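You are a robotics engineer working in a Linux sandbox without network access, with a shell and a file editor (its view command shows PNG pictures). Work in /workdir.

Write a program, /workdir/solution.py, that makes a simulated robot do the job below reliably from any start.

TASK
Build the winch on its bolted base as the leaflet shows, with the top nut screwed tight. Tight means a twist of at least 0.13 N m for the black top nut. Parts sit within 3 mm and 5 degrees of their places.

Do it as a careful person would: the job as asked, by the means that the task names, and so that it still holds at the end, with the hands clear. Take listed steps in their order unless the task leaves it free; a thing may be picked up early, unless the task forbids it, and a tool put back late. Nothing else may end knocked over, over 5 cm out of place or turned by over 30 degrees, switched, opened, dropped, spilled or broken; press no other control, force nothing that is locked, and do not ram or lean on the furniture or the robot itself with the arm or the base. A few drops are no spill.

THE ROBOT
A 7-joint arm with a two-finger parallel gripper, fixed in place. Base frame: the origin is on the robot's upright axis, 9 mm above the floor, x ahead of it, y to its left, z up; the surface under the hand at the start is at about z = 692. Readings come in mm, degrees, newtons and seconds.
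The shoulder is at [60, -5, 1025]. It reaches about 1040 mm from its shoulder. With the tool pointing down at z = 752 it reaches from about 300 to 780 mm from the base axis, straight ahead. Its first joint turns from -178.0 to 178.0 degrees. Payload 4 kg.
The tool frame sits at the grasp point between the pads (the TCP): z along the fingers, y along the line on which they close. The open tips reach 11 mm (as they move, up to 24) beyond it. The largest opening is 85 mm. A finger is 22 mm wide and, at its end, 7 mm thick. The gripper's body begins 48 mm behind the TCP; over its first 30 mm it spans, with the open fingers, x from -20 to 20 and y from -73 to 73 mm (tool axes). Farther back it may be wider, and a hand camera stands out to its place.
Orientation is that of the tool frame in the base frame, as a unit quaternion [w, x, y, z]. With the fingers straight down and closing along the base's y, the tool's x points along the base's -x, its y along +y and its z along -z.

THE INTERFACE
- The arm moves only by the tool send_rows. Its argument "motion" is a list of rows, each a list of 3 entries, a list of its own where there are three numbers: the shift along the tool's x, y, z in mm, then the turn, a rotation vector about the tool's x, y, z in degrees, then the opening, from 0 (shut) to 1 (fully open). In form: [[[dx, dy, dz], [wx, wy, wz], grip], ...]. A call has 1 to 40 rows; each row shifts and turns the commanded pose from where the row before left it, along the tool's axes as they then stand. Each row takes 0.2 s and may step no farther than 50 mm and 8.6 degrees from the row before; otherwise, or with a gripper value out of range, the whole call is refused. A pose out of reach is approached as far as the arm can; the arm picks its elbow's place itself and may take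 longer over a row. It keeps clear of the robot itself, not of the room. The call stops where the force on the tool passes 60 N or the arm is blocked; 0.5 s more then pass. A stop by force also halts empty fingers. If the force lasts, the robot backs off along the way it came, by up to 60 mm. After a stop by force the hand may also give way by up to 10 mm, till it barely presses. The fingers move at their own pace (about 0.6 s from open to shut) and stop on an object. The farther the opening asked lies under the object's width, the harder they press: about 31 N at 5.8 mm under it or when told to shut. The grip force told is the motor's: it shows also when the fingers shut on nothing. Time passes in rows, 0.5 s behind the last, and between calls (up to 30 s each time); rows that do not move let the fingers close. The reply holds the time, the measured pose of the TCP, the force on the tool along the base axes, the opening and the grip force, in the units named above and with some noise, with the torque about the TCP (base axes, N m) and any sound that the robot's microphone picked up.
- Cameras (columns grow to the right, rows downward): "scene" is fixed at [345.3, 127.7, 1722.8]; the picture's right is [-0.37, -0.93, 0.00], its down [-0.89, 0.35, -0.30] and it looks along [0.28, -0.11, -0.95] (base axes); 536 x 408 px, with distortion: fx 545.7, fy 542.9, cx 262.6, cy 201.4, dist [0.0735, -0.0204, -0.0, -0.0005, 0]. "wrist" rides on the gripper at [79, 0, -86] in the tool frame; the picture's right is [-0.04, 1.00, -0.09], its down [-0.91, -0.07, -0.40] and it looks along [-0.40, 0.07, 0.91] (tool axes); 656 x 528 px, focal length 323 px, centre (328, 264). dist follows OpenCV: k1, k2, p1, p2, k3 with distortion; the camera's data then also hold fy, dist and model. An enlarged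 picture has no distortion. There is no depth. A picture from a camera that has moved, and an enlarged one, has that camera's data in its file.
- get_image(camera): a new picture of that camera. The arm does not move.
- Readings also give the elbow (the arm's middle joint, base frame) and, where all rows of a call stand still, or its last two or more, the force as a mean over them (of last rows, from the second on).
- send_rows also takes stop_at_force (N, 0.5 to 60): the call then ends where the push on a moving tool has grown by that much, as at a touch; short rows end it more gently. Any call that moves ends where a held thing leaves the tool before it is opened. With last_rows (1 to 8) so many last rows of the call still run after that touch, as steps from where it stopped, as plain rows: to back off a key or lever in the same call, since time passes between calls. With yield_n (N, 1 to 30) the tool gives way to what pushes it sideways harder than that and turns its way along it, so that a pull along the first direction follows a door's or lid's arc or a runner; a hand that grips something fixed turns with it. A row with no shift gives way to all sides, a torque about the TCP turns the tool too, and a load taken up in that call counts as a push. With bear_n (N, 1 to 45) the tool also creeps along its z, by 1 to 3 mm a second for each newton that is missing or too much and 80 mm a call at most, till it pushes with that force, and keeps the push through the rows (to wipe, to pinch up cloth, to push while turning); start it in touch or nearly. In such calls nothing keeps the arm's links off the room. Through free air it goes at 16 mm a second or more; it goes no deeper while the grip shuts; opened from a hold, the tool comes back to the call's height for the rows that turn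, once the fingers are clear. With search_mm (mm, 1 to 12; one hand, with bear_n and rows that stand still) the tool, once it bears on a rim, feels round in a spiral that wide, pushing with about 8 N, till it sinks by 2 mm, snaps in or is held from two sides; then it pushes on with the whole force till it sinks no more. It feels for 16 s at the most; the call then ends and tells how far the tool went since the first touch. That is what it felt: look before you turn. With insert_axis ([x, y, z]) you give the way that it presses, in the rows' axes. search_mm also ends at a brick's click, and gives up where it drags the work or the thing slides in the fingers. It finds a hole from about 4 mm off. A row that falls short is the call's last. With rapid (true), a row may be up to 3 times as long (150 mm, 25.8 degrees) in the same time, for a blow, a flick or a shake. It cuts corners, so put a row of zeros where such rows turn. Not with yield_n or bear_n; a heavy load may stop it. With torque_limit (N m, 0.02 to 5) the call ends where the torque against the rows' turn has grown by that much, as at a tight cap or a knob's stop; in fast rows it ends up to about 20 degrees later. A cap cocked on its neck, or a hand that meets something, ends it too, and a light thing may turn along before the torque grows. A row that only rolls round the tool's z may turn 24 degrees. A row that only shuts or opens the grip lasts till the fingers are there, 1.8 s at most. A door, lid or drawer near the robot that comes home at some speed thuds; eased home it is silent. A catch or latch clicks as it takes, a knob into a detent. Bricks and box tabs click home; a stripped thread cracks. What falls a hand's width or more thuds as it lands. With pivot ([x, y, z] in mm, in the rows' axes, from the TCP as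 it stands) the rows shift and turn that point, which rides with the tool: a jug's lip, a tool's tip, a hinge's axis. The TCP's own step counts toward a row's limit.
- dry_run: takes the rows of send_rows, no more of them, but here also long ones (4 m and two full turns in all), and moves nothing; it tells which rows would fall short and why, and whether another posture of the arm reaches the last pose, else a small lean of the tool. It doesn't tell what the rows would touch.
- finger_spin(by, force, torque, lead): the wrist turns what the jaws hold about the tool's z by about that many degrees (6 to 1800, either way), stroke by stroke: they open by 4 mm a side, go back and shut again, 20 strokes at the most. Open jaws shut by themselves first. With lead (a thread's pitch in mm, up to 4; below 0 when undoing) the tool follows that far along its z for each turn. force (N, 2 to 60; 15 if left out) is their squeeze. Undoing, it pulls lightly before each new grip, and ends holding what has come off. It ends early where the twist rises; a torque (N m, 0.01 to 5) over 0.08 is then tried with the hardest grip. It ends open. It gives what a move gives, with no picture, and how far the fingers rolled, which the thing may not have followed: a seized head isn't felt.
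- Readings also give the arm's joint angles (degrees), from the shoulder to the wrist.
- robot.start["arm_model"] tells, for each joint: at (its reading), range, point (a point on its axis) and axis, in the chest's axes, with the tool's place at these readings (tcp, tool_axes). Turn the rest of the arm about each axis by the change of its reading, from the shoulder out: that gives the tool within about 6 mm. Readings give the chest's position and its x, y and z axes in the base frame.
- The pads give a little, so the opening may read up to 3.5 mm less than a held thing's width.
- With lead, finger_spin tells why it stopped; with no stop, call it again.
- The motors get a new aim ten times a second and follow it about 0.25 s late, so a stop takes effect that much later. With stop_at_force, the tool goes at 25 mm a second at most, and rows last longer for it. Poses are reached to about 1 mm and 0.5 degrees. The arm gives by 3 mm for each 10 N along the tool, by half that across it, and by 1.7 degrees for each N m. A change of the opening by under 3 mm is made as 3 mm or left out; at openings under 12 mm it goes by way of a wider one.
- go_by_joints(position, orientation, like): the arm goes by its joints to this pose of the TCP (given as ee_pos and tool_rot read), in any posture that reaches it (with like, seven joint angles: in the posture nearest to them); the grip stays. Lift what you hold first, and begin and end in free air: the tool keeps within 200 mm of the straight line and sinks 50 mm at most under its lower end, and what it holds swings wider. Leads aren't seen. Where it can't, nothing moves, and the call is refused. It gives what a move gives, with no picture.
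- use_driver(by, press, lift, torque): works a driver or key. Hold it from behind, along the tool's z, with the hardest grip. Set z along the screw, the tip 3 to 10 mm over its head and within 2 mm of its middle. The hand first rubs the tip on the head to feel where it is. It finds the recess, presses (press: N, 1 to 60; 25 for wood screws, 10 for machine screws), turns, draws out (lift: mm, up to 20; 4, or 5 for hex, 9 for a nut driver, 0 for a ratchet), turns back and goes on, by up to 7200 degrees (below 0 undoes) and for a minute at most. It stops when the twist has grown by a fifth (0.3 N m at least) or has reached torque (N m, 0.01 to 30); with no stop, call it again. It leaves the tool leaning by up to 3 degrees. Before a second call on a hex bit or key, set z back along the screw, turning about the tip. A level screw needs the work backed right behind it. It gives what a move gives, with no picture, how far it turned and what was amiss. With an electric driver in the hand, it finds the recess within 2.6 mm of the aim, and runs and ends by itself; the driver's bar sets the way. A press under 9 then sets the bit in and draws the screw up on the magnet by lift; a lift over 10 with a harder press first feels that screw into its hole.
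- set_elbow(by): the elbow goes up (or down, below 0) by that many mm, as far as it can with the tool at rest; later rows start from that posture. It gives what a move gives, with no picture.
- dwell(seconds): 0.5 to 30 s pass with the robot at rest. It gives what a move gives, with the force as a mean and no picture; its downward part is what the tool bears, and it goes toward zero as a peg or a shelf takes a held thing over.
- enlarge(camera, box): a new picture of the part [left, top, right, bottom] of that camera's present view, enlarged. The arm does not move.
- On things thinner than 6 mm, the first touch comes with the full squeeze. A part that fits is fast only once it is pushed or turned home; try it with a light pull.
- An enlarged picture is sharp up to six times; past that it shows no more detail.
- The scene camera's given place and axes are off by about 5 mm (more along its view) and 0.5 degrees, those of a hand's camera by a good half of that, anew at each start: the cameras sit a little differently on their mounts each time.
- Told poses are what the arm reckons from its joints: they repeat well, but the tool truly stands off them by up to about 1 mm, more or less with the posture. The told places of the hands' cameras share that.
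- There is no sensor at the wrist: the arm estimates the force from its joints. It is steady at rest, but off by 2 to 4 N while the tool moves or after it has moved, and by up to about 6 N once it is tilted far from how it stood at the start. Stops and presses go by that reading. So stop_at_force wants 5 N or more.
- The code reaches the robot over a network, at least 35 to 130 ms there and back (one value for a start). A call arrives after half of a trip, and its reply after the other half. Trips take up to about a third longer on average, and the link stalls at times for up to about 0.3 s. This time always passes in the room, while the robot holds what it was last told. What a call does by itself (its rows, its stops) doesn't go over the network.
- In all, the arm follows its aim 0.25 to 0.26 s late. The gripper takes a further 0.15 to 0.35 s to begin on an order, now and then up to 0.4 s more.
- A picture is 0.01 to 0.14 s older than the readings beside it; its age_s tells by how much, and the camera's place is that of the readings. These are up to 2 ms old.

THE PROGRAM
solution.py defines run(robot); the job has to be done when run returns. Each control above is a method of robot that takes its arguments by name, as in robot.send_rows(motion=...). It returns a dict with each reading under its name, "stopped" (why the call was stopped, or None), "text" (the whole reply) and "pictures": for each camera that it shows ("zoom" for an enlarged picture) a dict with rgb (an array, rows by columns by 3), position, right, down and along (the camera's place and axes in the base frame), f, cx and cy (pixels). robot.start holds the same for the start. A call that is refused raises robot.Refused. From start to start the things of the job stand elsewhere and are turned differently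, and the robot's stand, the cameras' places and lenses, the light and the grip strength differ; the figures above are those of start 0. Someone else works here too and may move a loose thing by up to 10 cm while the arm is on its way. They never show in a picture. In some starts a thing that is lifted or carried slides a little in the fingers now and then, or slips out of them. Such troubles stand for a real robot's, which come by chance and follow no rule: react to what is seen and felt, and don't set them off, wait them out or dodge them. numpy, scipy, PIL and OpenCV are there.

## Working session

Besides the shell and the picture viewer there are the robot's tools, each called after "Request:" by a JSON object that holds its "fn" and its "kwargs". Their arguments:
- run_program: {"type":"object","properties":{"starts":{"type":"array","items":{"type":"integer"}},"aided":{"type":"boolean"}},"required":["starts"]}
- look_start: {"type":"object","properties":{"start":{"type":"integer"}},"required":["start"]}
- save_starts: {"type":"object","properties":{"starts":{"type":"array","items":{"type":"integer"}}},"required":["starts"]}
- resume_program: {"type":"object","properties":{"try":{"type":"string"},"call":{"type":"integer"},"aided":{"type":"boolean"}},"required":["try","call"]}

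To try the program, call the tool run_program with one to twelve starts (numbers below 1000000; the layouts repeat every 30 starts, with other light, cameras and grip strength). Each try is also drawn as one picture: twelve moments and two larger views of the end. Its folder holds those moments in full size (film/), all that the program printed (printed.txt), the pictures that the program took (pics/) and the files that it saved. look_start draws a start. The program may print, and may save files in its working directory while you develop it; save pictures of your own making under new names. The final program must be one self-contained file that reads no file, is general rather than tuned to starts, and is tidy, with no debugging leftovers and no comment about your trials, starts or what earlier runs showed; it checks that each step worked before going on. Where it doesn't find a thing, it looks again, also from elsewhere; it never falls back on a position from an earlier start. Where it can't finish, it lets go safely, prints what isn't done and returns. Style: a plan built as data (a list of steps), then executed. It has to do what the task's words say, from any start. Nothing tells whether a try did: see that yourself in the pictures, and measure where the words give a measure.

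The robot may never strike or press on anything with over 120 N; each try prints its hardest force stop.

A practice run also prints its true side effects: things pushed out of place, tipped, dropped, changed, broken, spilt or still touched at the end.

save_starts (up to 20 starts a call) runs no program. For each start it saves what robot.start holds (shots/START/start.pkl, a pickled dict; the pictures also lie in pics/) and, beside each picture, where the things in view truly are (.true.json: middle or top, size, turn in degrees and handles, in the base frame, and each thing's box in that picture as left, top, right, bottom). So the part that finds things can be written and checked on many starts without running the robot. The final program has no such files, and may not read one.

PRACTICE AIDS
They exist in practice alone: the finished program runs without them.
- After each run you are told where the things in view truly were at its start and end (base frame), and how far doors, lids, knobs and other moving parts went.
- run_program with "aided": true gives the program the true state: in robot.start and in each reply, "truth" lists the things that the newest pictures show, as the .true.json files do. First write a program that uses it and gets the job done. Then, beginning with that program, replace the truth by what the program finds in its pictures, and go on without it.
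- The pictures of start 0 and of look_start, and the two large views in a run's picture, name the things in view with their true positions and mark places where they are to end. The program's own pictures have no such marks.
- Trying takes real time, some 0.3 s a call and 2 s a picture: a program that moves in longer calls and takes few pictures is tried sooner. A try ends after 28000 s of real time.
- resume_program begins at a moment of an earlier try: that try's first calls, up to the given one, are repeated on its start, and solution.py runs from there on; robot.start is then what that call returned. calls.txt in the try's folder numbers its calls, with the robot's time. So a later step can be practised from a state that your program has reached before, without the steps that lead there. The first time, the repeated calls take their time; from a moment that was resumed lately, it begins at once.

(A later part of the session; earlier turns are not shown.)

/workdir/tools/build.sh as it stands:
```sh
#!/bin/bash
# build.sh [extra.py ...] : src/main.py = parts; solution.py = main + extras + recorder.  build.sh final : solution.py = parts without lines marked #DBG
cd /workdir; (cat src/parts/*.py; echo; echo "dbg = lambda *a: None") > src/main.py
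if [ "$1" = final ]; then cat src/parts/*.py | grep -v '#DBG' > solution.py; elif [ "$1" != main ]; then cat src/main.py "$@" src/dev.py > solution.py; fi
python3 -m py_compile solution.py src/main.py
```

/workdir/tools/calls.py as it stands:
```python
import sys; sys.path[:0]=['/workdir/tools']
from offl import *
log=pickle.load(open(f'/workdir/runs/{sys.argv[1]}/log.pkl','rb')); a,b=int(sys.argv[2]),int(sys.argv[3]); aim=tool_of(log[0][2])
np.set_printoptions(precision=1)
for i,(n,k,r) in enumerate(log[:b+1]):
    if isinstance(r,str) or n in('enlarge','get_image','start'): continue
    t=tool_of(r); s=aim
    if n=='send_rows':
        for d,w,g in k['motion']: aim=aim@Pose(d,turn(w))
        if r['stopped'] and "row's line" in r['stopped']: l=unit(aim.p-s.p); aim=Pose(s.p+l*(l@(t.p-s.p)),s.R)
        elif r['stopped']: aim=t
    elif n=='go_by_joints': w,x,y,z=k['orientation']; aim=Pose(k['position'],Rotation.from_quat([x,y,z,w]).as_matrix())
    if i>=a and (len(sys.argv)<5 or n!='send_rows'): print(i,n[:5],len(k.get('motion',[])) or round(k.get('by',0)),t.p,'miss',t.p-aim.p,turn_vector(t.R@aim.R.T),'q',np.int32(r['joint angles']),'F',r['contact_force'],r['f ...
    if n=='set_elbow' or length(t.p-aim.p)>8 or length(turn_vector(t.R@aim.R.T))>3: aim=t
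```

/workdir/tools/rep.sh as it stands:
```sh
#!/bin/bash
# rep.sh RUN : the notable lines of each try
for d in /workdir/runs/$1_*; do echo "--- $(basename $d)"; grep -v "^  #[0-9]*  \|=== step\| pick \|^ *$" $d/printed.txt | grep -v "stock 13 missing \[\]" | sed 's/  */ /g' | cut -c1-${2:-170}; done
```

```bash
cd /workdir && cat src/parts/35_find.py
```

```text
# ---------------------------------------------------------------- finding the things

SEAT_PLAY = 2.7  # how far from its seat a part may be seen


class Chart:
    """The table round a place as the views show it from above, in square cells."""
    CELL, COUNT = 3.0, 480

    def __init__(self, middle, views, bare_before=False):
        self.origin = middle - np.array([1, 1, 0]) * self.CELL * self.COUNT / 2
        self.views = views
        bare, seen = (next(self.shares(colour, [0])) > 0 for colour in ("table", "any"))
        table = ndimage.binary_opening(bare | bare_before & ~seen, iterations=2)
        patches, _ = ndimage.label(table)
        self.table = patches == np.bincount(patches[table], minlength=2).argmax()
        self.extent = self.hull(np.argwhere(self.table))
        self.open_ground = ndimage.binary_fill_holes(ndimage.binary_closing(self.table, iterations=14))

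    def hull(self, cells):
        corners = cv2.convexHull(cells[:, ::-1].astype(np.int32))
        return cv2.fillConvexPoly(np.zeros(self.table.shape, np.uint8), corners, 1) > 0

    def cells(self, points):
        return np.clip(np.rint((points - self.origin)[..., :2] / self.CELL), 0, self.COUNT - 1).astype(int)

    def places(self, mask, height=0.0):
        return raised(np.argwhere(mask) * self.CELL, height) + self.origin

    def shares(self, colour, heights, but=()):
        """At each height, the share of the views that see this colour above each cell, these things aside."""
        marks = [(1 - view.fingers) << (view.colours[colour] & ~view.cover(but)) for view in self.views]
        for height in heights:
            votes = np.zeros((2, self.COUNT, self.COUNT), np.float32)
            for view, mark in zip(self.views, marks):
                lens = np.array([[view.focal, 0, view.centre[0]], [0, view.focal, view.centre[1]], [0, 0, 1]])
                plane = np.transpose([[0, self.CELL, 0], [self.CELL, 0, 0], self.origin + UP * height - view.camera.p])
                seen = cv2.warpPerspective(mark, lens @ view.camera.R.T @ plane, votes.shape[1:],
                                           flags=cv2.INTER_NEAREST | cv2.WARP_INVERSE_MAP)
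                votes += [seen == 2, seen > 0]
            yield votes[0] / np.maximum(votes[1], 1)

    def footprint(self, things, margin):
        covered = np.any([self.hull(self.cells(thing.outline)) for thing in things], 0)
        return ndimage.distance_transform_edt(~covered) * self.CELL <= margin


class Clutter:
    """Whatever else stands on and round the table: the space through which no view sees bare table."""
    LAYER, TALLEST = 9.0, 270.0

    def __init__(self, chart, things):
        known = chart.footprint(things, 12)
        feet = ndimage.binary_opening(chart.extent & ~chart.table & ~known, iterations=2)
        heights, overhang = feet * self.LAYER, ndimage.distance_transform_edt(~feet) * chart.CELL < 20
        levels = np.arange(self.LAYER, self.TALLEST / 1.15, self.LAYER)
        for level, bare in zip(levels, chart.shares("table", levels)):
            borne = ndimage.maximum_filter(heights, 3) > max(level - 30, 0)
            heights[overhang & borne & (bare == 0)] = level + self.LAYER
        heights *= 1.15
        heights[~chart.hull(np.vstack([np.argwhere(chart.table), chart.cells(SHOULDER)])) & ~known] = self.TALLEST
        block = int(self.LAYER / chart.CELL)
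        heights = ndimage.maximum_filter(heights, block)[::block, ::block]
        free = heights[..., None] <= np.arange(0, 1.5 * self.TALLEST, self.LAYER)
        self.field = np.float32(ndimage.distance_transform_edt(free) - 0.5) * self.LAYER
        self.origin = chart.origin
        patches, count = ndimage.label(ndimage.binary_erosion(feet & chart.open_ground, iterations=4))
        self.feet = [chart.places(patches == patch + 1) for patch in range(count)]
        self.inner_table = chart.places(ndimage.binary_erosion(chart.open_ground, iterations=30))[::23]

    def distance(self, points):
        cells = np.moveaxis((points - self.origin) / self.LAYER, -1, 0)
        return ndimage.map_coordinates(self.field, cells, order=1, mode="nearest")

    def has_moved(self, view):
        """Whether the view shows bare table where something stood."""
        return any((view.shows(foot) & view.look_up(view.colours["table"], foot)).mean() > 0.8
                   for foot in self.feet if len(foot) > 40)


def upright(place, yaw=0.0):
    return Pose(place, turn([0, 0, yaw]))


def find_base(views, levels):
    """The base, with its x along the pins to the robot's right; its disc is sought at these levels."""
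    (pixel, _), view = max(((view.widest_wood(), view) for view in views), key=lambda patch: patch[0][1])
    around = grid(steps(24, 4), steps(24, 4), [-DISC_TOP])
    shifts = np.concatenate([view.hit(pixel, level) + around for level in levels])
    disc = best_match([Thing(DISC, Pose([0, 0, 0]), (s, s, 1)) for s in np.arange(0.78, 1.26, 0.03)], shifts, views, 5)
    nearby = grid(steps(4, 2), steps(4, 2), steps(6, 3))
    right = azimuth(disc.pose.p) - 90
    base = best_match([Thing(BASE, upright(disc.pose.p, right + yaw), disc.scale) for yaw in steps(45, 3)],
                      nearby, views, 4)
    post = best_match([Thing(POST, base.pose.shifted(UP * DISC_TOP * (1 - s)), base.scale * [1, 1, s])
                       for s in np.arange(0.78, 1.36, 0.03)], nearby * [1, 1, 0], views, 4)
    base = fit(Thing(BASE, base.pose.at_height(post.pose.p[2]), post.scale), views,
               slack(yaw=3, scale=0.05, mount=1), reaches=(5, 3, 2, 1.2))
    turns = [base.at(upright(base.pose.p, right + (base.pose.yaw + by - right + 90) % 180 - 90)) for by in (0, 90)]
    return best_match(turns, np.zeros((1, 3)), views, 2)


def find_leaflet(views, base):
    """The leaflet, which leans behind the base and whose rim is lighter than the table beside it."""
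    def rim(inward, sides):
        foot = [[0.5 * inward, inward, z] for z in steps(150, 10)]
        return foot + [[x, 2 * x, side * (215 - inward)] for x in range(3, 70, 3) for side in sides]

    def contrast(leaflet, shifts, sides):
        inside, outside, beyond = (leaflet.place(rim(inward, sides)) + shifts[:, None] for inward in (2, -2, -8))
        count = 0
        for view in views:
            paper, *table = (view.look_up(view.rgb[..., 0], points) for points in (inside, outside, beyond))
            bare = view.look_up(view.colours["table"], beyond)
            count += (view.shows(beyond) * (paper > 1.2 * np.maximum(*table)) * (1 + bare)).sum(1)
        return count

    turned = [Thing(LEAFLET, Pose(base.pose.p, turn([0, 0, base.pose.yaw + 90 + yaw]) @ turn([90, 0, 0])), (1, 1, 1))
              for yaw in steps(12, 0.5)]
    card = best_of(turned, np.outer(np.arange(140, 320), base.pose.R[:, 1]), partial(contrast, sides=()))
    sized = [Thing(LEAFLET, card.pose, scale) for scale in grid([1], np.arange(0.86, 1.2, 0.04), np.arange(0.84, 1.2, 0.01))]
    return best_of(sized, np.outer(steps(100, 2), card.pose.R[:, 2]), partial(contrast, sides=(-1, 1)))


def find_holder(chart, base):
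    wood = (next(chart.shares("wood", [PLATE_TOP])) > 0.5) & chart.extent & ~chart.footprint([base], 6)
    wood = ndimage.binary_opening(ndimage.binary_fill_holes(wood), iterations=5)
    patches, count = ndimage.label(wood)
    found = []
    for patch in np.argsort(-np.bincount(patches[wood], minlength=1))[:min(count, 3)]:
        places = chart.places(patches == patch)
        along = heading(np.linalg.eigh(np.cov(places[:, :2].T))[1][:, 1])
        variants = [Thing(HOLDER, upright(places.mean(0), along + end + yaw), base.scale)
                    for end in (0, 180) for yaw in steps(8, 2)]
        shifts = grid(steps(48, 3), steps(12, 3), [0]) @ turn([0, 0, along]).T
        holder = fit(best_match(variants, shifts, chart.views, 3), chart.views, slack((5, 5, 0), yaw=3))
        found.append((support(holder, chart.views), holder))
    share, holder = max(found, key=lambda entry: entry[0], default=(0.0, None))
    return holder if share > 0.2 else None


def attitudes(kind, odd):
    """The ways a part usually lies, or the odd ones: propped on something, toppled or upside down."""
    def every(yaw_step, *pitches):
        return [turn([0, 0, yaw]) @ turn([0, pitch, 0]) for yaw in range(0, 360, yaw_step) for pitch in pitches]

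    if kind is FEEDER:
        return every(12, 0, -34, 180) if odd else every(12, -18)
    if kind is SPINDLE and odd:
        return every(5, 85)
    if odd:
        return every(45, 12, 26) + (every(360, 180) if kind in (DRUM, LOWER_JAW, UPPER_JAW) else every(15, 90)[:12])
    return [turn([0, 0, yaw]) for yaw in ((0, 5.6, 11.2, 16.9) if kind is GEAR else (0,))]


def loose_slack(kind):
    return slack(lean=15, yaw=10 if kind in (GEAR, FEEDER) else 0)


def likely_tops(kind, chart, scale, known, odd):
    """Where the colours allow the top of such a part, in clusters, the likeliest first."""
    radius, face = kind.face[0] * scale[0] / chart.CELL, kind.face[1] * scale[2]
    ring = np.float32(np.abs(np.hypot(*np.meshgrid(steps(radius + 1, 1), steps(radius + 1, 1))) - radius) < 0.6)
    greys = ("dark", "bright")
    alike = [thing for thing in known if thing.kind.colour in (greys if kind.colour in greys else (kind.colour,))]
    heights = np.arange(0 if odd else face, 48 if odd and kind is SPINDLE else face + 36, 3)
    odds = np.array([cv2.filter2D(share, -1, ring / ring.sum()) * chart.open_ground
                     for share in chart.shares(kind.colour, heights, alike)])
    likely = odds > (0.2 if odd else 0.3)
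    clusters, count = ndimage.label(ndimage.binary_dilation(likely.any(0), iterations=2))
    ranks = np.argsort(ndimage.maximum(odds.max(0), clusters, np.arange(count + 1))[1:])[::-1] + 1
    return [np.vstack([chart.places(layer & (clusters == cluster), height) for layer, height in zip(likely, heights)])
            for cluster in ranks[:12]]


def merit(thing, views, others):
    """How surely the views show this part at its pose."""
    return support(thing, views, others) * min(1.0, 0.4 + colour_share(thing, thing.kind.colour, views, others))


def views_of(thing, views, others):
    return [view for view in views if view.shows(thing.face(), others).mean() > 0.7]


def is_gone(thing, views, others):
    views = views_of(thing, views, others)
    return bool(views) and support(thing, views, others, play=2.0) < 0.25


def sightings(kind, chart, scale, known, odd):
    """The likeliest parts of this kind among what the known things leave unexplained, each with its merit."""
    between_cells = grid((0, 0.5), (0, 0.5), [0]) * chart.CELL if kind is GEAR and not odd else [0]
    variants = [Thing(kind, Pose(shift - axes[:, 2] * kind.face[1] * scale[2], axes), scale)
                for axes in attitudes(kind, odd) for shift in between_cells]
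    peaks = []
    for tops in likely_tops(kind, chart, scale, known, odd):
        scores = np.array([match(variant, tops, chart.views, 3) for variant in variants])
        for _ in range(2):
            variant, top = np.unravel_index(scores.argmax(), scores.shape)
            peaks.append((scores.max(), variants[variant].at(variants[variant].pose.shifted(tops[top]))))
            scores[:, length((tops - tops[top])[:, :2]) < 20] = 0
    for score, thing in sorted(peaks, key=lambda peak: -peak[0])[:5]:
        if score > 0.08:
            thing = fit(thing, chart.views, loose_slack(kind), reaches=(3, 2, 1.2))
            if len(views_of(thing, chart.views, known)) >= 2:
                yield merit(thing, chart.views, known), thing


def may_rest(thing, table, others):
    """Whether the part lies on the table or on one of the other things, and is inside none of them."""
    height = thing.bounds[0][2] - table
    propped = min(other.distance(thing.outline).min() for other in others) < 3
    steady = thing.kind is FEEDER or abs((thing.pose.lean + 45) % 90 - 45) < 10
    inside = any(np.median(other.distance(thing.face(-1.5))) < 2.5 for other in others if other.kind.grip)
    return height > -3 and not inside and (propped or steady and height < 3)


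def find_parts(kinds, chart, scale, known, odd):
    """As many of these parts as the views show; the surest sightings are settled first."""
    missing, found, seen = list(kinds), [], []
    rounds = [(False, (False,), 0.6), (False, (True,), 0.55), (True, (False, True) if odd else (), 0.4)]
    rounds += [(True, (), 0.3)] * odd
    for oddly, feeder, least_merit in rounds:
        for kind in {kind.name: kind for kind in missing if (kind is FEEDER) in feeder}.values():
            seen += sightings(kind, chart, scale, known + found, oddly)
        for value, thing in sorted(seen, key=lambda entry: -entry[0]):
            if value > least_merit and thing.kind in missing and may_rest(thing, chart.origin[2], known + found):
                missing.remove(thing.kind)
                found.append(thing)
    find_parts.seen = seen  #DBG
    dbg("  merits", [(t.kind.name[-8:], round(float(v), 2), round(t.pose.lean)) for v, t in seen if t in found and (v < 0.62 or t.pose.lean > 25)], "false", [(t.kind.name[-8:], round(float(v), 2)) for v, t in seen if v > 0.33 and all(length(t.pose.p - o.pose.p) > 25 for o in found)])  #DBG
    return found


def best_fit(plain, odd, views, freedom, others=(), least=0.4):
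    """The best fit that keeps the lean of a plain start, unless a free one is clearly better; None if all are poor."""
    kept = [fit(start, views, freedom * (slack((0, 0, 0), lean=1) == 0), others) for start in plain]
    free = [fit(start, views, freedom, others) for start in kept[:1] + odd]
    shares = np.array([support(thing, views, others, play=0.4) for thing in kept + free])
    best = np.argmax(shares + [0.13 * (thing in kept) for thing in kept + free])
    dbg("  fit", (kept + free)[best].kind.name[-12:], shares.round(2), best, (kept + free)[best].pose.p.round(1).tolist(), "lean %.1f" % (kept + free)[best].pose.lean)  #DBG
    return (kept + free)[best] if shares[best] > least else None


def pivoted(part, spin):
    return part.at(Pose(part.top, spin) @ part.pose.shifted(-part.top))


def fit_loose(part, views, others):
    """The loose part near where it is thought to be; None if the views don't show it."""
    spun = [pivoted(part, turn(UP * spin)) for spin in steps(25 * (part.kind is FEEDER or part.pose.lean > 50), 5)]
    starts = [part, best_match(spun, grid(steps(10, 1), steps(10, 1), steps(4, 2)), views, 2, others)]
    level = [pivoted(start, swing(start.pose.R[:, 2], UP)) for start in starts if part.pose.lean < 10]
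    return best_fit(level, starts[bool(level):], views, loose_slack(part.kind), others)


def fit_on_guide(seat, mouth, views, others, least):
    """The part on its seat or caught anywhere above it, up to the height mouth; None if the views don't show it."""
    spins = steps(10, 5) if seat.kind is GEAR else steps(180, 6) if seat.kind is FEEDER else [0]
    variants = [seat.at(seat.pose @ upright([0, 0, 0], spin)) for spin in spins]
    heights = np.arange(0, mouth + 6 - seat.pose.p[2])
    level = [best_match(variants, np.outer(rises, UP), views, 2, others) for rises in ([0], heights)]
    leaning = [pivoted(level[0], turn(polar(lean, yaw))) for lean in (7, 18, 29) for yaw in range(0, 360, 45)]
    cocked = best_match(leaning, grid(steps(14, 2), steps(14, 2), heights[::3]), views, 3, others)
    part = best_fit(level, [cocked], views, loose_slack(seat.kind) / 2, others, least)
    return part if part and part.pose.p[2] > seat.pose.p[2] - SEAT_PLAY else None


def centred(pose):
    """A part's pose in the tool frame once the pads have squared it between them."""
    axis = pose.R[:, 2]
    return Pose(pose.p * [1, 0, 1], swing(axis, axis * [1, 0, 1]) @ pose.R)


def fit_held(part, view):
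    """The part as it sits in the fingers, where it may have slid or swung; None if the view doesn't show it."""
    slides = grid(steps(10, 0.7), [0], steps(10, 0.7)) @ view.tool.R.T
    pad = view.tool.apply(grid(steps(PAD_HALF_WIDTH, 2), [part.width / 2 - 1], tip_reach(part.width) - np.arange(0, 30, 2)))
    apart = part.distance(pad - slides[:, None]).min(1)
    slides = slides[apart < max(apart.min(), 0) + 1]
    swings = [pivoted(part, turn(view.tool.R[:, 1] * angle)) for angle in steps(24, 4)]
    slid, swung = (best_match(variants, slides, [view], 1.5) for variants in ([part], swings))
    return best_fit([part, slid], [swung], [view], loose_slack(part.kind) / 3, least=0.3)
```

```bash
cd /workdir && cp -r src/parts tmp/src_029 && tools/build.sh && tail -5 solution.py
```

```text
        _real_run(Rec())
    finally:
        pickle.dump(log, open('log.pkl', 'wb'))
        print(' ' * 2500)
        print('real %.0f s, cpu %.0f s' % (time.time() - t0, time.process_time()), globals().get('SUMMARY', ''))
```

Request:
{"fn": "run_program", "kwargs": {"starts": [46,48,49,33,35,39]}}

```text
start 46: the program ran to its end; ended at 931 s after 526 calls; force stops 0; side effects: none; picture: runs/030_start46/film.png
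truly, at the start (base frame, mm): brass gear middle [364.0, 155.0, 764.0], turned -136.0 degrees; brass gear middle [427.0, 190.0, 764.0], turned -39.0 degrees; white thrust washer middle [561.0, 57.0, 780.0], turned -83.0 degrees; roller bearing middle [338.0, 436.0, 766.0], turned -75.0 degrees; roller bearing middle [422.0, 335.0, 766.0], turned -171.0 degrees; blue spacer middle [430.0, 240.0, 763.0], turned 99.0 degrees; winch drum middle [561.0, 403.0, 788.0], turned -35.0 degrees; black lower jaw middle [640.0, 131.0, 765.0], turned -95.0 degrees; red stripper ring middle [753.0, 43.0, 762.0], turned -23.0 degrees; silver upper jaw middle [465.0, 583.0, 764.0], turned -111.0 degrees; feeder arm middle [572.0, -63.0, 768.0], turned -12.0 degrees; winch spindle middle [674.0, -47.0, 800.0], turned 110.0 degrees; black top nut middle [423.0, 82.0, 764.0], turned 56.0 degrees
truly, at the end (base frame, mm): winch drum middle [561.0, 243.0, 811.0], turned -50.0 degrees; black lower jaw middle [562.0, 243.0, 850.0], turned -80.0 degrees; silver upper jaw middle [561.0, 244.0, 863.0], turned -141.0 degrees; feeder arm middle [564.0, 232.0, 863.0], turned -78.0 degrees; winch spindle middle [562.0, 244.0, 863.0], turned 140.0 degrees; black top nut middle [562.0, 243.0, 885.0], turned 151.0 degrees; winch leaflet middle [774.0, 378.0, 883.0], turned -83.0 degrees; wooden parts holder middle [555.0, -14.0, 779.0], turned -95.0 degrees
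                                                                                                                                                                                                                                                                                                                                                                                                                                                                                                                                                                                                                                                                                                                                                                                                                                                                                                                                                                                                                                                                                                                                                                                                                                                                                                                                                                                                                                                                                                                                                                                                                                                                                                                                                                                                                                                                                                                                                                                                                                                                                                                                                                                                                                                                                                                                                                                                                                                                                                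                                                                           
real 1013 s, cpu 156 s

start 48: the program ran to its end; ended at 837 s after 426 calls; force stops 0; side effects: none; picture: runs/030_start48/film.png
truly, at the start (base frame, mm): brass gear middle [659.0, 334.0, 705.0], turned -57.0 degrees; brass gear middle [504.0, 337.0, 705.0], turned -116.0 degrees; white thrust washer middle [399.0, -215.0, 721.0], turned 129.0 degrees; roller bearing middle [501.0, 147.0, 707.0], turned 89.0 degrees; roller bearing middle [674.0, 33.0, 707.0], turned -60.0 degrees; blue spacer middle [561.0, 202.0, 704.0], turned -157.0 degrees; winch drum middle [685.0, 168.0, 729.0], turned -79.0 degrees; black lower jaw middle [650.0, -219.0, 706.0], turned -19.0 degrees; red stripper ring middle [322.0, 175.0, 704.0], turned -74.0 degrees; silver upper jaw middle [436.0, 2.0, 705.0], turned -26.0 degrees; feeder arm middle [547.0, -351.0, 704.0], turned -128.0 degrees; winch spindle middle [573.0, -119.0, 740.0], turned 20.0 degrees; black top nut middle [606.0, -131.0, 706.0], turned 149.0 degrees; bottle cap middle [427.0, 237.0, 880.0], turned 83.0 degrees; vinegar bottle middle [427.0, 237.0, 792.0], turned 83.0 degrees; wooden parts holder middle [441.0, -274.0, 720.0], turned -54.0 degrees
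truly, at the end (base frame, mm): winch drum middle [576.0, -11.0, 751.0], turned -94.0 degrees; black lower jaw middle [576.0, -11.0, 789.0], turned -4.0 degrees; silver upper jaw middle [576.0, -11.0, 802.0], turned -26.0 degrees; feeder arm middle [576.0, -23.0, 802.0], turned -89.0 degrees; winch spindle middle [576.0, -10.0, 802.0], turned 35.0 degrees; black top nut middle [576.0, -11.0, 824.0], turned -20.0 degrees; bottle cap middle [427.0, 237.0, 880.0], turned 83.0 degrees; vinegar bottle middle [427.0, 237.0, 792.0], turned 83.0 degrees; winch leaflet middle [855.0, 0.0, 822.0], turned -91.0 degrees
                                                                                                                                                                                                                                                                                                                                                                                                                                                                                                                                                                                                                                                                                                                                                                                                                                                                                                                                                                                                                                                                                                                                                                                                                                                                                                                                                                                                                                                                                                                                                                                                                                                                                                                                                                                                                                                    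                                                                                                                                                                                                                                                                                                                                                                                                                                                                                                                                                                                                                                                                                                                        
real 909 s, cpu 140 s

start 49: the program ran to its end; ended at 891 s after 733 calls; force stops 0; side effects: none; picture: runs/030_start49/film.png
truly, at the start (base frame, mm): brass gear middle [536.0, 451.0, 683.0], turned 156.0 degrees; brass gear middle [427.0, 87.0, 683.0], turned -167.0 degrees; white thrust washer middle [501.0, 33.0, 697.0], turned -84.0 degrees; roller bearing middle [428.0, 373.0, 685.0], turned 95.0 degrees; roller bearing middle [326.0, 388.0, 685.0], turned -109.0 degrees; blue spacer middle [648.0, 191.0, 682.0], turned 113.0 degrees; winch drum middle [606.0, 357.0, 705.0], turned -81.0 degrees; black lower jaw middle [443.0, 269.0, 684.0], turned 2.0 degrees; red stripper ring middle [667.0, 107.0, 682.0], turned 39.0 degrees; silver upper jaw middle [673.0, -145.0, 683.0], turned -119.0 degrees; feeder arm middle [474.0, 179.0, 687.0], turned -107.0 degrees; winch spindle middle [612.0, -180.0, 714.0], turned -152.0 degrees; black top nut middle [513.0, 373.0, 684.0], turned -66.0 degrees; wooden parts holder middle [494.0, -40.0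, 696.0], turned -96.0 degrees
truly, at the end (base frame, mm): brass gear middle [533.0, 398.0, 693.0], turned 157.0 degrees; brass gear middle [550.0, 194.0, 701.0], turned -120.0 degrees; white thrust washer middle [501.0, 33.0, 697.0], turned -84.0 degrees; roller bearing middle [428.0, 373.0, 685.0], turned 95.0 degrees; roller bearing middle [326.0, 388.0, 685.0], turned -109.0 degrees; blue spacer middle [648.0, 191.0, 682.0], turned 113.0 degrees; winch drum middle [606.0, 357.0, 705.0], turned -81.0 degrees; black lower jaw middle [443.0, 269.0, 684.0], turned 2.0 degrees; red stripper ring middle [667.0, 107.0, 682.0], turned 39.0 degrees; silver upper jaw middle [673.0, -145.0, 683.0], turned -119.0 degrees; feeder arm middle [474.0, 179.0, 687.0], turned -107.0 degrees; winch spindle middle [612.0, -180.0, 714.0], turned -152.0 degrees; black top nut middle [513.0, 373.0, 684.0], turned -66.0 degrees; wooden parts holder middle [494.0, -40.0, 696.0], turned -96.0 degrees
                                                                                                                                                                                                                                                                                                                                                                                                                                                                                                                                                                                                                                                                                                                                                                                                                                                                                                                                                                                                                                                                                                                                                                                                                                                                                                                                                                                                                                                       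                                                                                                                                                                                                                                                                                                                                                                                                                                                                                                                                                                                                                                                                                                                                                                                                                                                                                                                                                                                                                                                                                                                    
real 1153 s, cpu 321 s

start 33: the program ran to its end; ended at 1148 s after 698 calls; force stops 0; side effects: none; picture: runs/030_start33/film.png
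truly, at the start (base frame, mm): brass gear middle [487.0, 166.0, 852.0], turned -122.0 degrees; brass gear middle [379.0, 56.0, 852.0], turned 27.0 degrees; white thrust washer middle [456.0, -159.0, 868.0], turned -114.0 degrees; roller bearing middle [623.0, -270.0, 854.0], turned 19.0 degrees; roller bearing middle [555.0, 110.0, 854.0], turned 85.0 degrees; blue spacer middle [432.0, 409.0, 851.0], turned -14.0 degrees; winch drum middle [728.0, 181.0, 876.0], turned -20.0 degrees; black lower jaw middle [534.0, -271.0, 853.0], turned -106.0 degrees; red stripper ring middle [721.0, 349.0, 851.0], turned -126.0 degrees; silver upper jaw middle [715.0, -14.0, 852.0], turned -27.0 degrees; feeder arm middle [366.0, -177.0, 851.0], turned -96.0 degrees; winch spindle middle [439.0, -88.0, 887.0], turned -131.0 degrees; black top nut middle [383.0, -38.0, 853.0], turned 165.0 degrees; wooden parts holder middle [431.0, -245.0, 867.0], turned -106.0 degrees
truly, at the end (base frame, mm): winch drum middle [570.0, -22.0, 898.0], turned -35.0 degrees; black lower jaw middle [570.0, -22.0, 935.0], turned -78.0 degrees; silver upper jaw middle [569.0, -21.0, 948.0], turned -12.0 degrees; feeder arm middle [566.0, -35.0, 948.0], turned -102.0 degrees; winch spindle middle [570.0, -21.0, 948.0], turned -116.0 degrees; black top nut middle [569.0, -21.0, 969.0], turned -161.0 degrees; wooden parts holder middle [431.0, -245.0, 867.0], turned -106.0 degrees; winch leaflet middle [881.0, -109.0, 990.0], turned -102.0 degrees
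                                                                                                                                                                                                                                                                                                                                                                                                                                                                                                                                                                                                                                                                                                                                                                                                                                                                                                                                                                                                                                                                                                                                                                                                                                                                                                                                                                                                                                                                                                                                                                                                                                                                                                                                                                                                                                                                                                                                                                                                                                                                                                                                                                                                                                                                                                                                                                                                                                                                                                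                                                                           
real 1212 s, cpu 198 s

start 35: the program ran to its end; ended at 948 s after 513 calls; force stops 0; side effects: none; picture: runs/030_start35/film.png
truly, at the start (base frame, mm): brass gear middle [714.0, 302.0, 671.0], turned 7.0 degrees; brass gear middle [648.0, 325.0, 671.0], turned 84.0 degrees; white thrust washer middle [530.0, -149.0, 685.0], turned 84.0 degrees; roller bearing middle [567.0, 216.0, 673.0], turned -112.0 degrees; roller bearing middle [430.0, -38.0, 673.0], turned -95.0 degrees; blue spacer middle [428.0, 184.0, 670.0], turned -122.0 degrees; winch drum middle [741.0, 204.0, 692.0], turned -72.0 degrees; black lower jaw middle [605.0, 392.0, 672.0], turned -105.0 degrees; red stripper ring middle [704.0, -155.0, 670.0], turned 40.0 degrees; silver upper jaw middle [660.0, -293.0, 671.0], turned -72.0 degrees; feeder arm middle [589.0, -46.0, 682.0], turned 151.0 degrees; winch spindle middle [763.0, -270.0, 702.0], turned 102.0 degrees; black top nut middle [773.0, 32.0, 671.0], turned -125.0 degrees; bottle cap middle [462.0, 319.0, 844.0], turned 13.0 degrees; vinegar bottle middle [462.0, 319.0, 758.0], turned 13.0 degrees
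truly, at the end (base frame, mm): winch drum middle [639.0, 12.0, 711.0], turned -86.0 degrees; black lower jaw middle [638.0, 12.0, 744.0], turned -135.0 degrees; silver upper jaw middle [638.0, 13.0, 756.0], turned -42.0 degrees; feeder arm middle [637.0, -1.0, 756.0], turned -92.0 degrees; winch spindle middle [638.0, 13.0, 755.0], turned 117.0 degrees; black top nut middle [637.0, 12.0, 774.0], turned 91.0 degrees; wooden parts holder middle [546.0, -227.0, 684.0], turned -78.0 degrees; winch leaflet middle [919.0, -36.0, 799.0], turned -95.0 degrees; bottle cap middle [462.0, 319.0, 844.0], turned 13.0 degrees
                                                                                                                                                                                                                                                                                                                                                                                                                                                                                                                                                                                                                                                                                                                                                                                                                                                                                                                                                                                                                                                                                                                                                                                                                                                                                                                                                                                                                                                                                                                                                                                                                                                                                                                                                                                                                                               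                                                                                                                                                                                                                                                                                                                                                                                                                                                                                                                                                                                                                                                                                                                            
real 1023 s, cpu 144 s

start 39: the program ran to its end; ended at 828 s after 421 calls; force stops 0; side effects: none; picture: runs/030_start39/film.png
truly, at the start (base frame, mm): brass gear middle [398.0, -60.0, 665.0], turned 36.0 degrees; brass gear middle [723.0, 59.0, 665.0], turned 107.0 degrees; white thrust washer middle [534.0, -79.0, 681.0], turned -119.0 degrees; roller bearing middle [618.0, 277.0, 667.0], turned -163.0 degrees; roller bearing middle [457.0, 351.0, 667.0], turned -54.0 degrees; blue spacer middle [545.0, 189.0, 664.0], turned -17.0 degrees; winch drum middle [426.0, 167.0, 689.0], turned -174.0 degrees; black lower jaw middle [628.0, -75.0, 666.0], turned -27.0 degrees; red stripper ring middle [296.0, -183.0, 664.0], turned -21.0 degrees; silver upper jaw middle [734.0, 164.0, 665.0], turned -46.0 degrees; feeder arm middle [536.0, -314.0, 664.0], turned -162.0 degrees; winch spindle middle [637.0, -187.0, 700.0], turned -57.0 degrees; black top nut middle [572.0, 257.0, 666.0], turned 147.0 degrees; bottle cap middle [405.0, -257.0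, 842.0], turned 153.0 degrees; vinegar bottle middle [405.0, -257.0, 753.0], turned 153.0 degrees; wooden parts holder middle [522.0, -152.0, 680.0], turned -99.0 degrees
truly, at the end (base frame, mm): winch drum middle [584.0, 60.0, 711.0], turned 156.0 degrees; black lower jaw middle [583.0, 60.0, 748.0], turned -12.0 degrees; red stripper ring middle [583.0, 60.0, 749.0], turned -36.0 degrees; silver upper jaw middle [583.0, 60.0, 761.0], turned -61.0 degrees; feeder arm middle [582.0, 47.0, 761.0], turned -97.0 degrees; winch spindle middle [583.0, 60.0, 761.0], turned -42.0 degrees; black top nut middle [583.0, 60.0, 783.0], turned -116.0 degrees; bottle cap middle [405.0, -257.0, 842.0], turned 153.0 degrees; wooden parts holder middle [522.0, -152.0, 680.0], turned -99.0 degrees; vinegar bottle middle [405.0, -257.0, 753.0], turned 153.0 degrees; winch leaflet middle [888.0, 35.0, 778.0], turned -98.0 degrees
                                                                                                                                                                                                                                                                                                                                                                                                                                                                                                                                                                                                                                                                                                                                                                                                                                                                                                                                                                                                                                                                                                                                                                                                                                                                                                                                                                                                                                                                                                                        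                                                                                                                                                                                                                                                                                                                                                                                                                                                                                                                                                                                                                                                                                                                                                                                                                                                                                                                                                                                                                                                    
real 936 s, cpu 138 s
```

```bash
cd /workdir; tools/rep.sh 030; grep twist runs/030_*/printed.txt | grep -v pick | sed 's/runs.030_//; s/.printed.txt://; s/  */ /g' | tr '\n' ';'
```

```text
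--- 030_start33
 #33 stock 12 missing ['red stripper ring']
 #55 base [569.2 -21.8 845.6] [1.15 1.15 1.063] yaw -101.9
 #55 stock 12 missing ['red stripper ring']
 #176 ['stopped in row 4: the held thing left the tool; the commanded pose is now the measured one']
put on the lower bearing: the hand didn't arrive: stopped in row 4: the held thing left the tool; the commanded pose is now the measured one
 #214 stock 9 missing ['roller bearing']
 #245 stock 10 missing []
put on the spacer: the blue spacer isn't in the fingers
 #331 stock 8 missing []
 #336 park roller bearing
 #357 parked lean 10 low 7.5
 #358 unwind [38.7, 16.0, 33.6, 108.6, 159.3, -42.3, -150.7] None
 #361 unwound [6.1, 14.9, -7.5, 107.7, -2.0, 39.8, 12.1]
 #374 ['stopped in row 6: the held thing left the tool; the commanded pose is now the measured one']
put on the upper bearing: the hand didn't arrive: stopped in row 6: the held thing left the tool; the commanded pose is now the measured one
 #412 stock 8 missing []
start the top nut: the black top nut has moved
 #607 stock 2 missing []
The winch is built and its top nut is tight.
real 1212 s, cpu 198 s 
--- 030_start35
 #60 base [637.8 12.7 664.5] [1.014 1.014 0.933] yaw -90.9
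 #67 park feeder arm
 #87 parked lean 18 low 1.1
put on the upper bearing: the roller bearing has moved
 #263 stock 8 missing []
The winch is built and its top nut is tight.
real 1023 s, cpu 144 s 
--- 030_start39
 #61 base [583.5 60.1 658. ] [0.942 0.942 1.063] yaw -96.7
The winch is built and its top nut is tight.
real 936 s, cpu 138 s 
--- 030_start46
 #33 stock 12 missing ['brass gear']
 #55 base [561.9 243.4 756.9] [0.919 0.919 1.101] yaw -77.2
 #55 stock 12 missing ['brass gear']
put on the lower bearing: the roller bearing has moved
 #213 stock 10 missing []
 #389 park feeder arm
 #411 parked lean 18 low -1.8
The winch is built and its top nut is tight.
real 1013 s, cpu 156 s 
--- 030_start48
 #60 base [574.9 -9.7 699.7] [0.929 0.929 1.064] yaw -88.8
 #129 unwind [-16.4, 35.3, -36.9, 118.6, -115.8, -26.9, 109.7] None
 #132 unwound [8.2, 29.5, -2.4, 118.7, 18.3, 14.9, -28.1]
The winch is built and its top nut is tight.
real 909 s, cpu 140 s 
--- 030_start49
 #61 base [553.4 158.6 676. ] [0.948 0.948 0.956] yaw -84.0
 #103 ['stopped in row 7: the held thing left the tool; the commanded pose is now the measured one']
put a gear on the right pin: the hand didn't arrive: stopped in row 7: the held thing left the tool; the commanded pose is now the measured one
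 #141 stock 11 missing ['brass gear']
 #172 stock 11 missing ['brass gear']
 #205 stock 11 missing ['brass gear']
 #236 stock 12 missing []
put a gear on the right pin: the brass gear can't be found
 #279 stock 11 missing ['brass gear']
 #310 stock 11 missing ['brass gear']
 #342 stock 11 missing ['brass gear']
 #373 stock 12 missing []
put a gear on the right pin: the brass gear can't be found
 #417 stock 11 missing ['brass gear']
 #448 stock 11 missing ['brass gear']
 #480 stock 11 missing ['brass gear']
 #511 stock 11 missing ['brass gear']
put a gear on the right pin: the brass gear can't be found
 #550 stock 11 missing ['brass gear']
 #581 stock 12 missing []
 #620 stock 11 missing ['brass gear']
 #651 stock 11 missing ['brass gear']
put a gear on the right pin: the brass gear can't be found
 #690 stock 11 missing ['brass gear']
 #721 stock 12 missing []
 #726 park feeder arm
 #731 moved ['brass gear']
put a gear on the right pin: the feeder arm can't be got at
Not done: put a gear on the right pin; put on the thrust washer; put on the lower bearing; put on the spacer; put on the upper bearing; put on the drum; put on the lower 
real 1153 s, cpu 321 s 
start33 #640 twist 0.04;start33 #646 twist -0.01;start33 #652 twist 0.01;start33 #658 twist 0.05;start33 #667 twist 0.79;start35 #450 twist 0.02;start35 #456 twist 0.03;start35 #462 twist 0.03;start35 #468 twist 0.22;start35 #474 twist -0.06;start35 #482 twist 0.88;start39 #364 twist -0.03;start39 #370 twist 0.02;start39 #376 twist -0.02;start39 #382 twist 0.01;start39 #390 twist 0.46;start46 #470 twist 0.00;start46 #476 twist 0.07;start46 #482 twist -0.01;start46 #488 twist 0.10;start46 #496 twist 0.52;start48 #366 twist 0.08;start48 #372 twist -0.15;start48 #378 twist 0.02;start48 #384 twist 0.04;start48 #395 twist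 0.64;
```

```bash
cd /workdir && cat runs/030_start49/printed.txt | sed 's/  */ /g' | cut -c1-200 | head -90
```

```text
 #0 === step 0 find the base and the parts attempt 0
 #33 merits [(' spindle', 0.6, 0)] false [('ass gear', 0.39)]
 #33 stock 13 missing []
 #61 base [553.4 158.6 676. ] [0.948 0.948 0.956] yaw -84.0
 #61 merits [(' spindle', 0.61, 0)] false [('ass gear', 0.35)]
 #61 stock 13 missing []
 #61 === step 1 put a gear on the left pin attempt 0
 #66 fit brass gear [0.94 0.94 0.95 0.95] 0 [427.2, 85.0, 679.4] lean 0.0
 #66 pick brass gear cost 1.4 tilt -12 twist -1 spare 14 width 32
 #71 before [1.38 2.35 0. ] support 0.81
 #76 fit brass gear [0.97 0.96 0.97 0.96] 0 [548.9, 191.9, 713.5] lean 0.2
 #76 held [-2.2 -0. -2.2] [-0. -0. -0.2]
 #78 fit brass gear [0.59 0.63 0.96 0.96] 2 [549.8, 193.2, 713.8] lean 3.6
 #78 held [ 0.6 0.1 -3.1] [ 3.6 -1. -0.4]
 #80 fit brass gear [0.98 0.98 0.98 0.98] 0 [549.8, 193.6, 717.2] lean 0.1
 #80 held [-0.3 0. 0.2] [ 0. 0. -0.]
 #83 lower [ 0.4 -0.6 0.4] [-3.4 -1.6 5.8] gap -1.6 
 #89 fit brass gear [0.94 0.94 0.94 0.95] 0 [550.5, 192.7, 695.9] lean 0.0
 #89 seat [1. 0.6 1.8] lean 0.0 yaw -6.2
 #89 === step 2 put a gear on the right pin attempt 0
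 #94 fit brass gear [0.98 0.98 0.98 0.98] 0 [536.8, 451.1, 677.3] lean 0.0
 #94 pick brass gear cost 1.0 tilt 12 twist 7 spare 14 width 32
 #99 before [-0.09 0.01 0. ] support 0.97
 #103 ['stopped in row 7: the held thing left the tool; the commanded pose is now the measured one']
put a gear on the right pin: the hand didn't arrive: stopped in row 7: the held thing left the tool; the commanded pose is now the measured one
 #105 === step 2 put a gear on the right pin attempt 1
 #109 fit brass gear [0.2 0.13 0.2 0.17] 0 [557.1, 123.3, 692.5] lean 0.0
 #141 merits [] false [('ass gear', 0.35)]
 #141 stock 11 missing ['brass gear']
 #172 merits [] false []
 #172 stock 11 missing ['brass gear']
 #205 merits [] false [('ass gear', 0.34)]
 #205 stock 11 missing ['brass gear']
 #236 merits [('ass gear', 0.31, 5)] false []
 #236 stock 12 missing []
 #241 fit brass gear [0.3 0.3 0.27 0.27] 0 [589.9, 184.9, 685.2] lean 0.0
put a gear on the right pin: the brass gear can't be found
 #243 === step 2 put a gear on the right pin attempt 2
 #247 fit brass gear [0.22 0.21 0.23 0.2 ] 0 [556.9, 124.0, 692.1] lean 0.0
 #279 merits [] false [('ass gear', 0.34)]
 #279 stock 11 missing ['brass gear']
 #310 merits [] false []
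 #310 stock 11 missing ['brass gear']
 #342 merits [] false [('ass gear', 0.34)]
 #342 stock 11 missing ['brass gear']
 #373 merits [('ass gear', 0.35, 13)] false []
 #373 stock 12 missing []
 #378 fit brass gear [0.22 0.25] 1 [533.9, 395.8, 678.8] lean 8.4
put a gear on the right pin: the brass gear can't be found
 #380 === step 2 put a gear on the right pin attempt 3
 #384 fit brass gear [0.21 0.21 0.2 0.19] 0 [556.9, 124.0, 693.2] lean 0.0
 #417 merits [] false []
 #417 stock 11 missing ['brass gear']
 #448 merits [] false []
 #448 stock 11 missing ['brass gear']
 #480 merits [] false [('ass gear', 0.33)]
 #480 stock 11 missing ['brass gear']
 #511 merits [] false []
 #511 stock 11 missing ['brass gear']
put a gear on the right pin: the brass gear can't be found
 #513 === step 2 put a gear on the right pin attempt 4
 #517 fit brass gear [0.23 0.22 0.17 0.17] 0 [556.9, 124.0, 692.8] lean 0.0
 #550 merits [] false []
 #550 stock 11 missing ['brass gear']
 #581 merits [('ass gear', 0.33, 82)] false []
 #581 stock 12 missing []
 #586 fit brass gear [0.17 0.38] 1 [487.1, 175.1, 694.0] lean 82.4
 #620 merits [] false []
 #620 stock 11 missing ['brass gear']
 #651 merits [] false []
 #651 stock 11 missing ['brass gear']
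put a gear on the right pin: the brass gear can't be found
 #653 === step 2 put a gear on the right pin attempt 5
 #657 fit brass gear [0.25 0.27 0.19 0.26] 1 [557.0, 123.8, 693.4] lean 0.0
 #690 merits [] false [('ass gear', 0.34)]
 #690 stock 11 missing ['brass gear']
 #721 merits [('ass gear', 0.3, 81)] false []
 #721 stock 12 missing []
 #726 fit brass gear [0.11 0.44] 1 [485.3, 175.6, 707.7] lean 83.7
 #726 park feeder arm
 #731 moved ['brass gear']
 #731 fit feeder arm [0.73 0.68 0.89 0.89] 2 [476.6, 190.9, 689.5] lean 5.4
put a gear on the right pin: the feeder arm can't be got at
Not done: put a gear on the right pin; put on the thrust washer; put on the lower bearing; put on the spacer; put on the upper bearing; put on the drum; put on the lower jaw; put on the stripper ring;
 
real 1153 s, cpu 321 s 
```

```bash
cd /workdir && cat tools/show.py tools/stock.py tools/bench.py; python3 tools/show.py 030_start49 376p 378p 377 375 2>&1 | tail -3; python3 tools/calls.py 030_start49 372 380
```

```text
"""show.py RUN i j k ... : pictures of these calls with the bench's things drawn -> tmp/a.png"""
import sys; sys.path[:0]=['/workdir/tools']
from offl import *
KINDS={k.name:k for k in ALL+[BASE,HOLDER,LEAFLET]}
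def th(t): return t and Thing(KINDS[t[0]],Pose(t[1],t[2]),t[3])
def snap(o,i):
    b=o.log[i][2]['bench']; o.mount.p,o.mount.R=b['mount']
    things=[th(t) for t in [b['base'],b['holder'],*b['loose'],*b['fitted']] if t]
    held=th(b['held']); held=held and held.at(tool_of(o.state(i))@held.pose)
    return things,held
if __name__=='__main__':
    ims=[]; o=None
    for a in sys.argv[1:]:
        if 'start' in a: o=Offline(a); continue
        plain=a.endswith('p'); i=min(o.close+o.sharp,key=lambda j:abs(j-int(a.rstrip('p')))); things,held=snap(o,i); v=o.view(i)
        im=overlay(v,[] if plain else things+([held] if held else []),out=int(os.environ.get('S',420))); cv2.putText(im,f"{i} {o.log[i][2]['by'][2]}",(3,12),0,0.45,(0,255,255),1); ims.append(im)
    mont(ims,'/workdir/tmp/a.png',int(os.environ.get('C',3)))
"""stock.py RUN k [odd] : redo take_stock on the k-th survey (6 views), with the bench as it was just after"""
import sys; sys.path[:0]=['/workdir/tools']
from show import *
def survey(run,k):
    o=Offline(run); idx=o.sharp[6*k:6*k+6]; vs=o.views(idx)
    j=next((i for i in o.close if i>idx[-1] and 'calibrate' not in o.log[i][2]['by']),idx[-1]); snap(o,j); b=o.log[j][2]['bench']
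    return o,vs,b
if __name__=='__main__':
    o,vs,b=survey(sys.argv[1],int(sys.argv[2])); base=th(b['base']); fitted=list(map(th,b['fitted'])); kinds=list(ALL)
    for f in fitted: kinds.remove(f.kind)
    t=time.time(); chart=Chart(base.pose.p,vs); known=[base,th(b['holder']),th(b['leaflet'])]+fitted
    found=find_parts(kinds,chart,base.scale,known,len(sys.argv)>3); print('%.0f s'%(time.time()-t))
    for v,x in sorted(find_parts.seen,key=lambda e:-e[0]):
        if v>.42: print('*' if x in found else ' ',short(x.kind),'%.2f'%v,(x.pose.p-UP*base.pose.p[2]).round(1),'lean %.0f low %.1f'%(x.pose.lean,x.bounds[0][2]-base.pose.p[2]))
"""bench_at(run, i): the Bench as it was at picture call i (clutter from the last survey before)"""
import sys; sys.path[:0]=['/workdir/tools']
from show import *
def bench_at(run,i):
    o=Offline(run); i=min(o.close+o.wide,key=lambda j:abs(j-i)); snap(o,i); s=o.log[i][2]['bench']
    class R: pass
    r=R(); r.start=dict(o.state(i)); w=o.wide[0]; r.start['pictures']={'wrist':rgb(o.log[w][2]['pictures']['wrist'])}
    b=Bench(r,ALL); b.bracket=tool_of(o.state(w)).inverse()@b.lens.told; b.mount.p,b.mount.R=o.mount.p,o.mount.R
    b.base,b.holder,b.leaflet,b.held=(th(s[k]) for k in ('base','holder','leaflet','held')); b.loose=list(map(th,s['loose'])); b.fitted=list(map(th,s['fitted']))
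    b.ceiling=b.table+310
    idx=[j for j in o.sharp if j<i][-6:]; j=next(j for j in o.close if j>idx[-1] and 'calibrate' not in o.log[j][2]['by']); s2=o.log[j][2]['bench']
    b.chart=Chart(b.base.pose.p,o.views(idx)); b.clutter=Clutter(b.chart,[t for t in (b.base,b.holder,b.leaflet) if t]+list(map(th,s2['loose']+s2['fitted'])))
    return o,b
374 send_ 12 [446.1 423.1 786.8] miss [ 1.1 -0.2  0.6] [-0.  -0.3 -0.2] q [ 48  43   0  99  10  19 -18] F [0.9, -1.9, 0.8] 85.2  
376 send_ 10 [537.4 316.7 785.4] miss [ 1.1 -0.3  0.1] [ 0.2 -0.4 -0.4] q [25 44 -9 99 12 19 -2] F [0.0, -1.2, 0.6] 85.2  
379 send_ 1 [537.5 316.7 785.5] miss [ 1.2 -0.3  0.2] [ 0.2 -0.4 -0.4] q [25 44 -9 99 12 19 -2] F [0.0, -1.1, 0.6] 85.2  
380 send_ 13 [538.6 317.6 986.2] miss [ 0.9 -0.1  0.5] [ 0.2 -0.4 -0.4] q [ 22  27 -15  85   7  49   1] F [1.5, 0.4, -1.2] 85.2  
```

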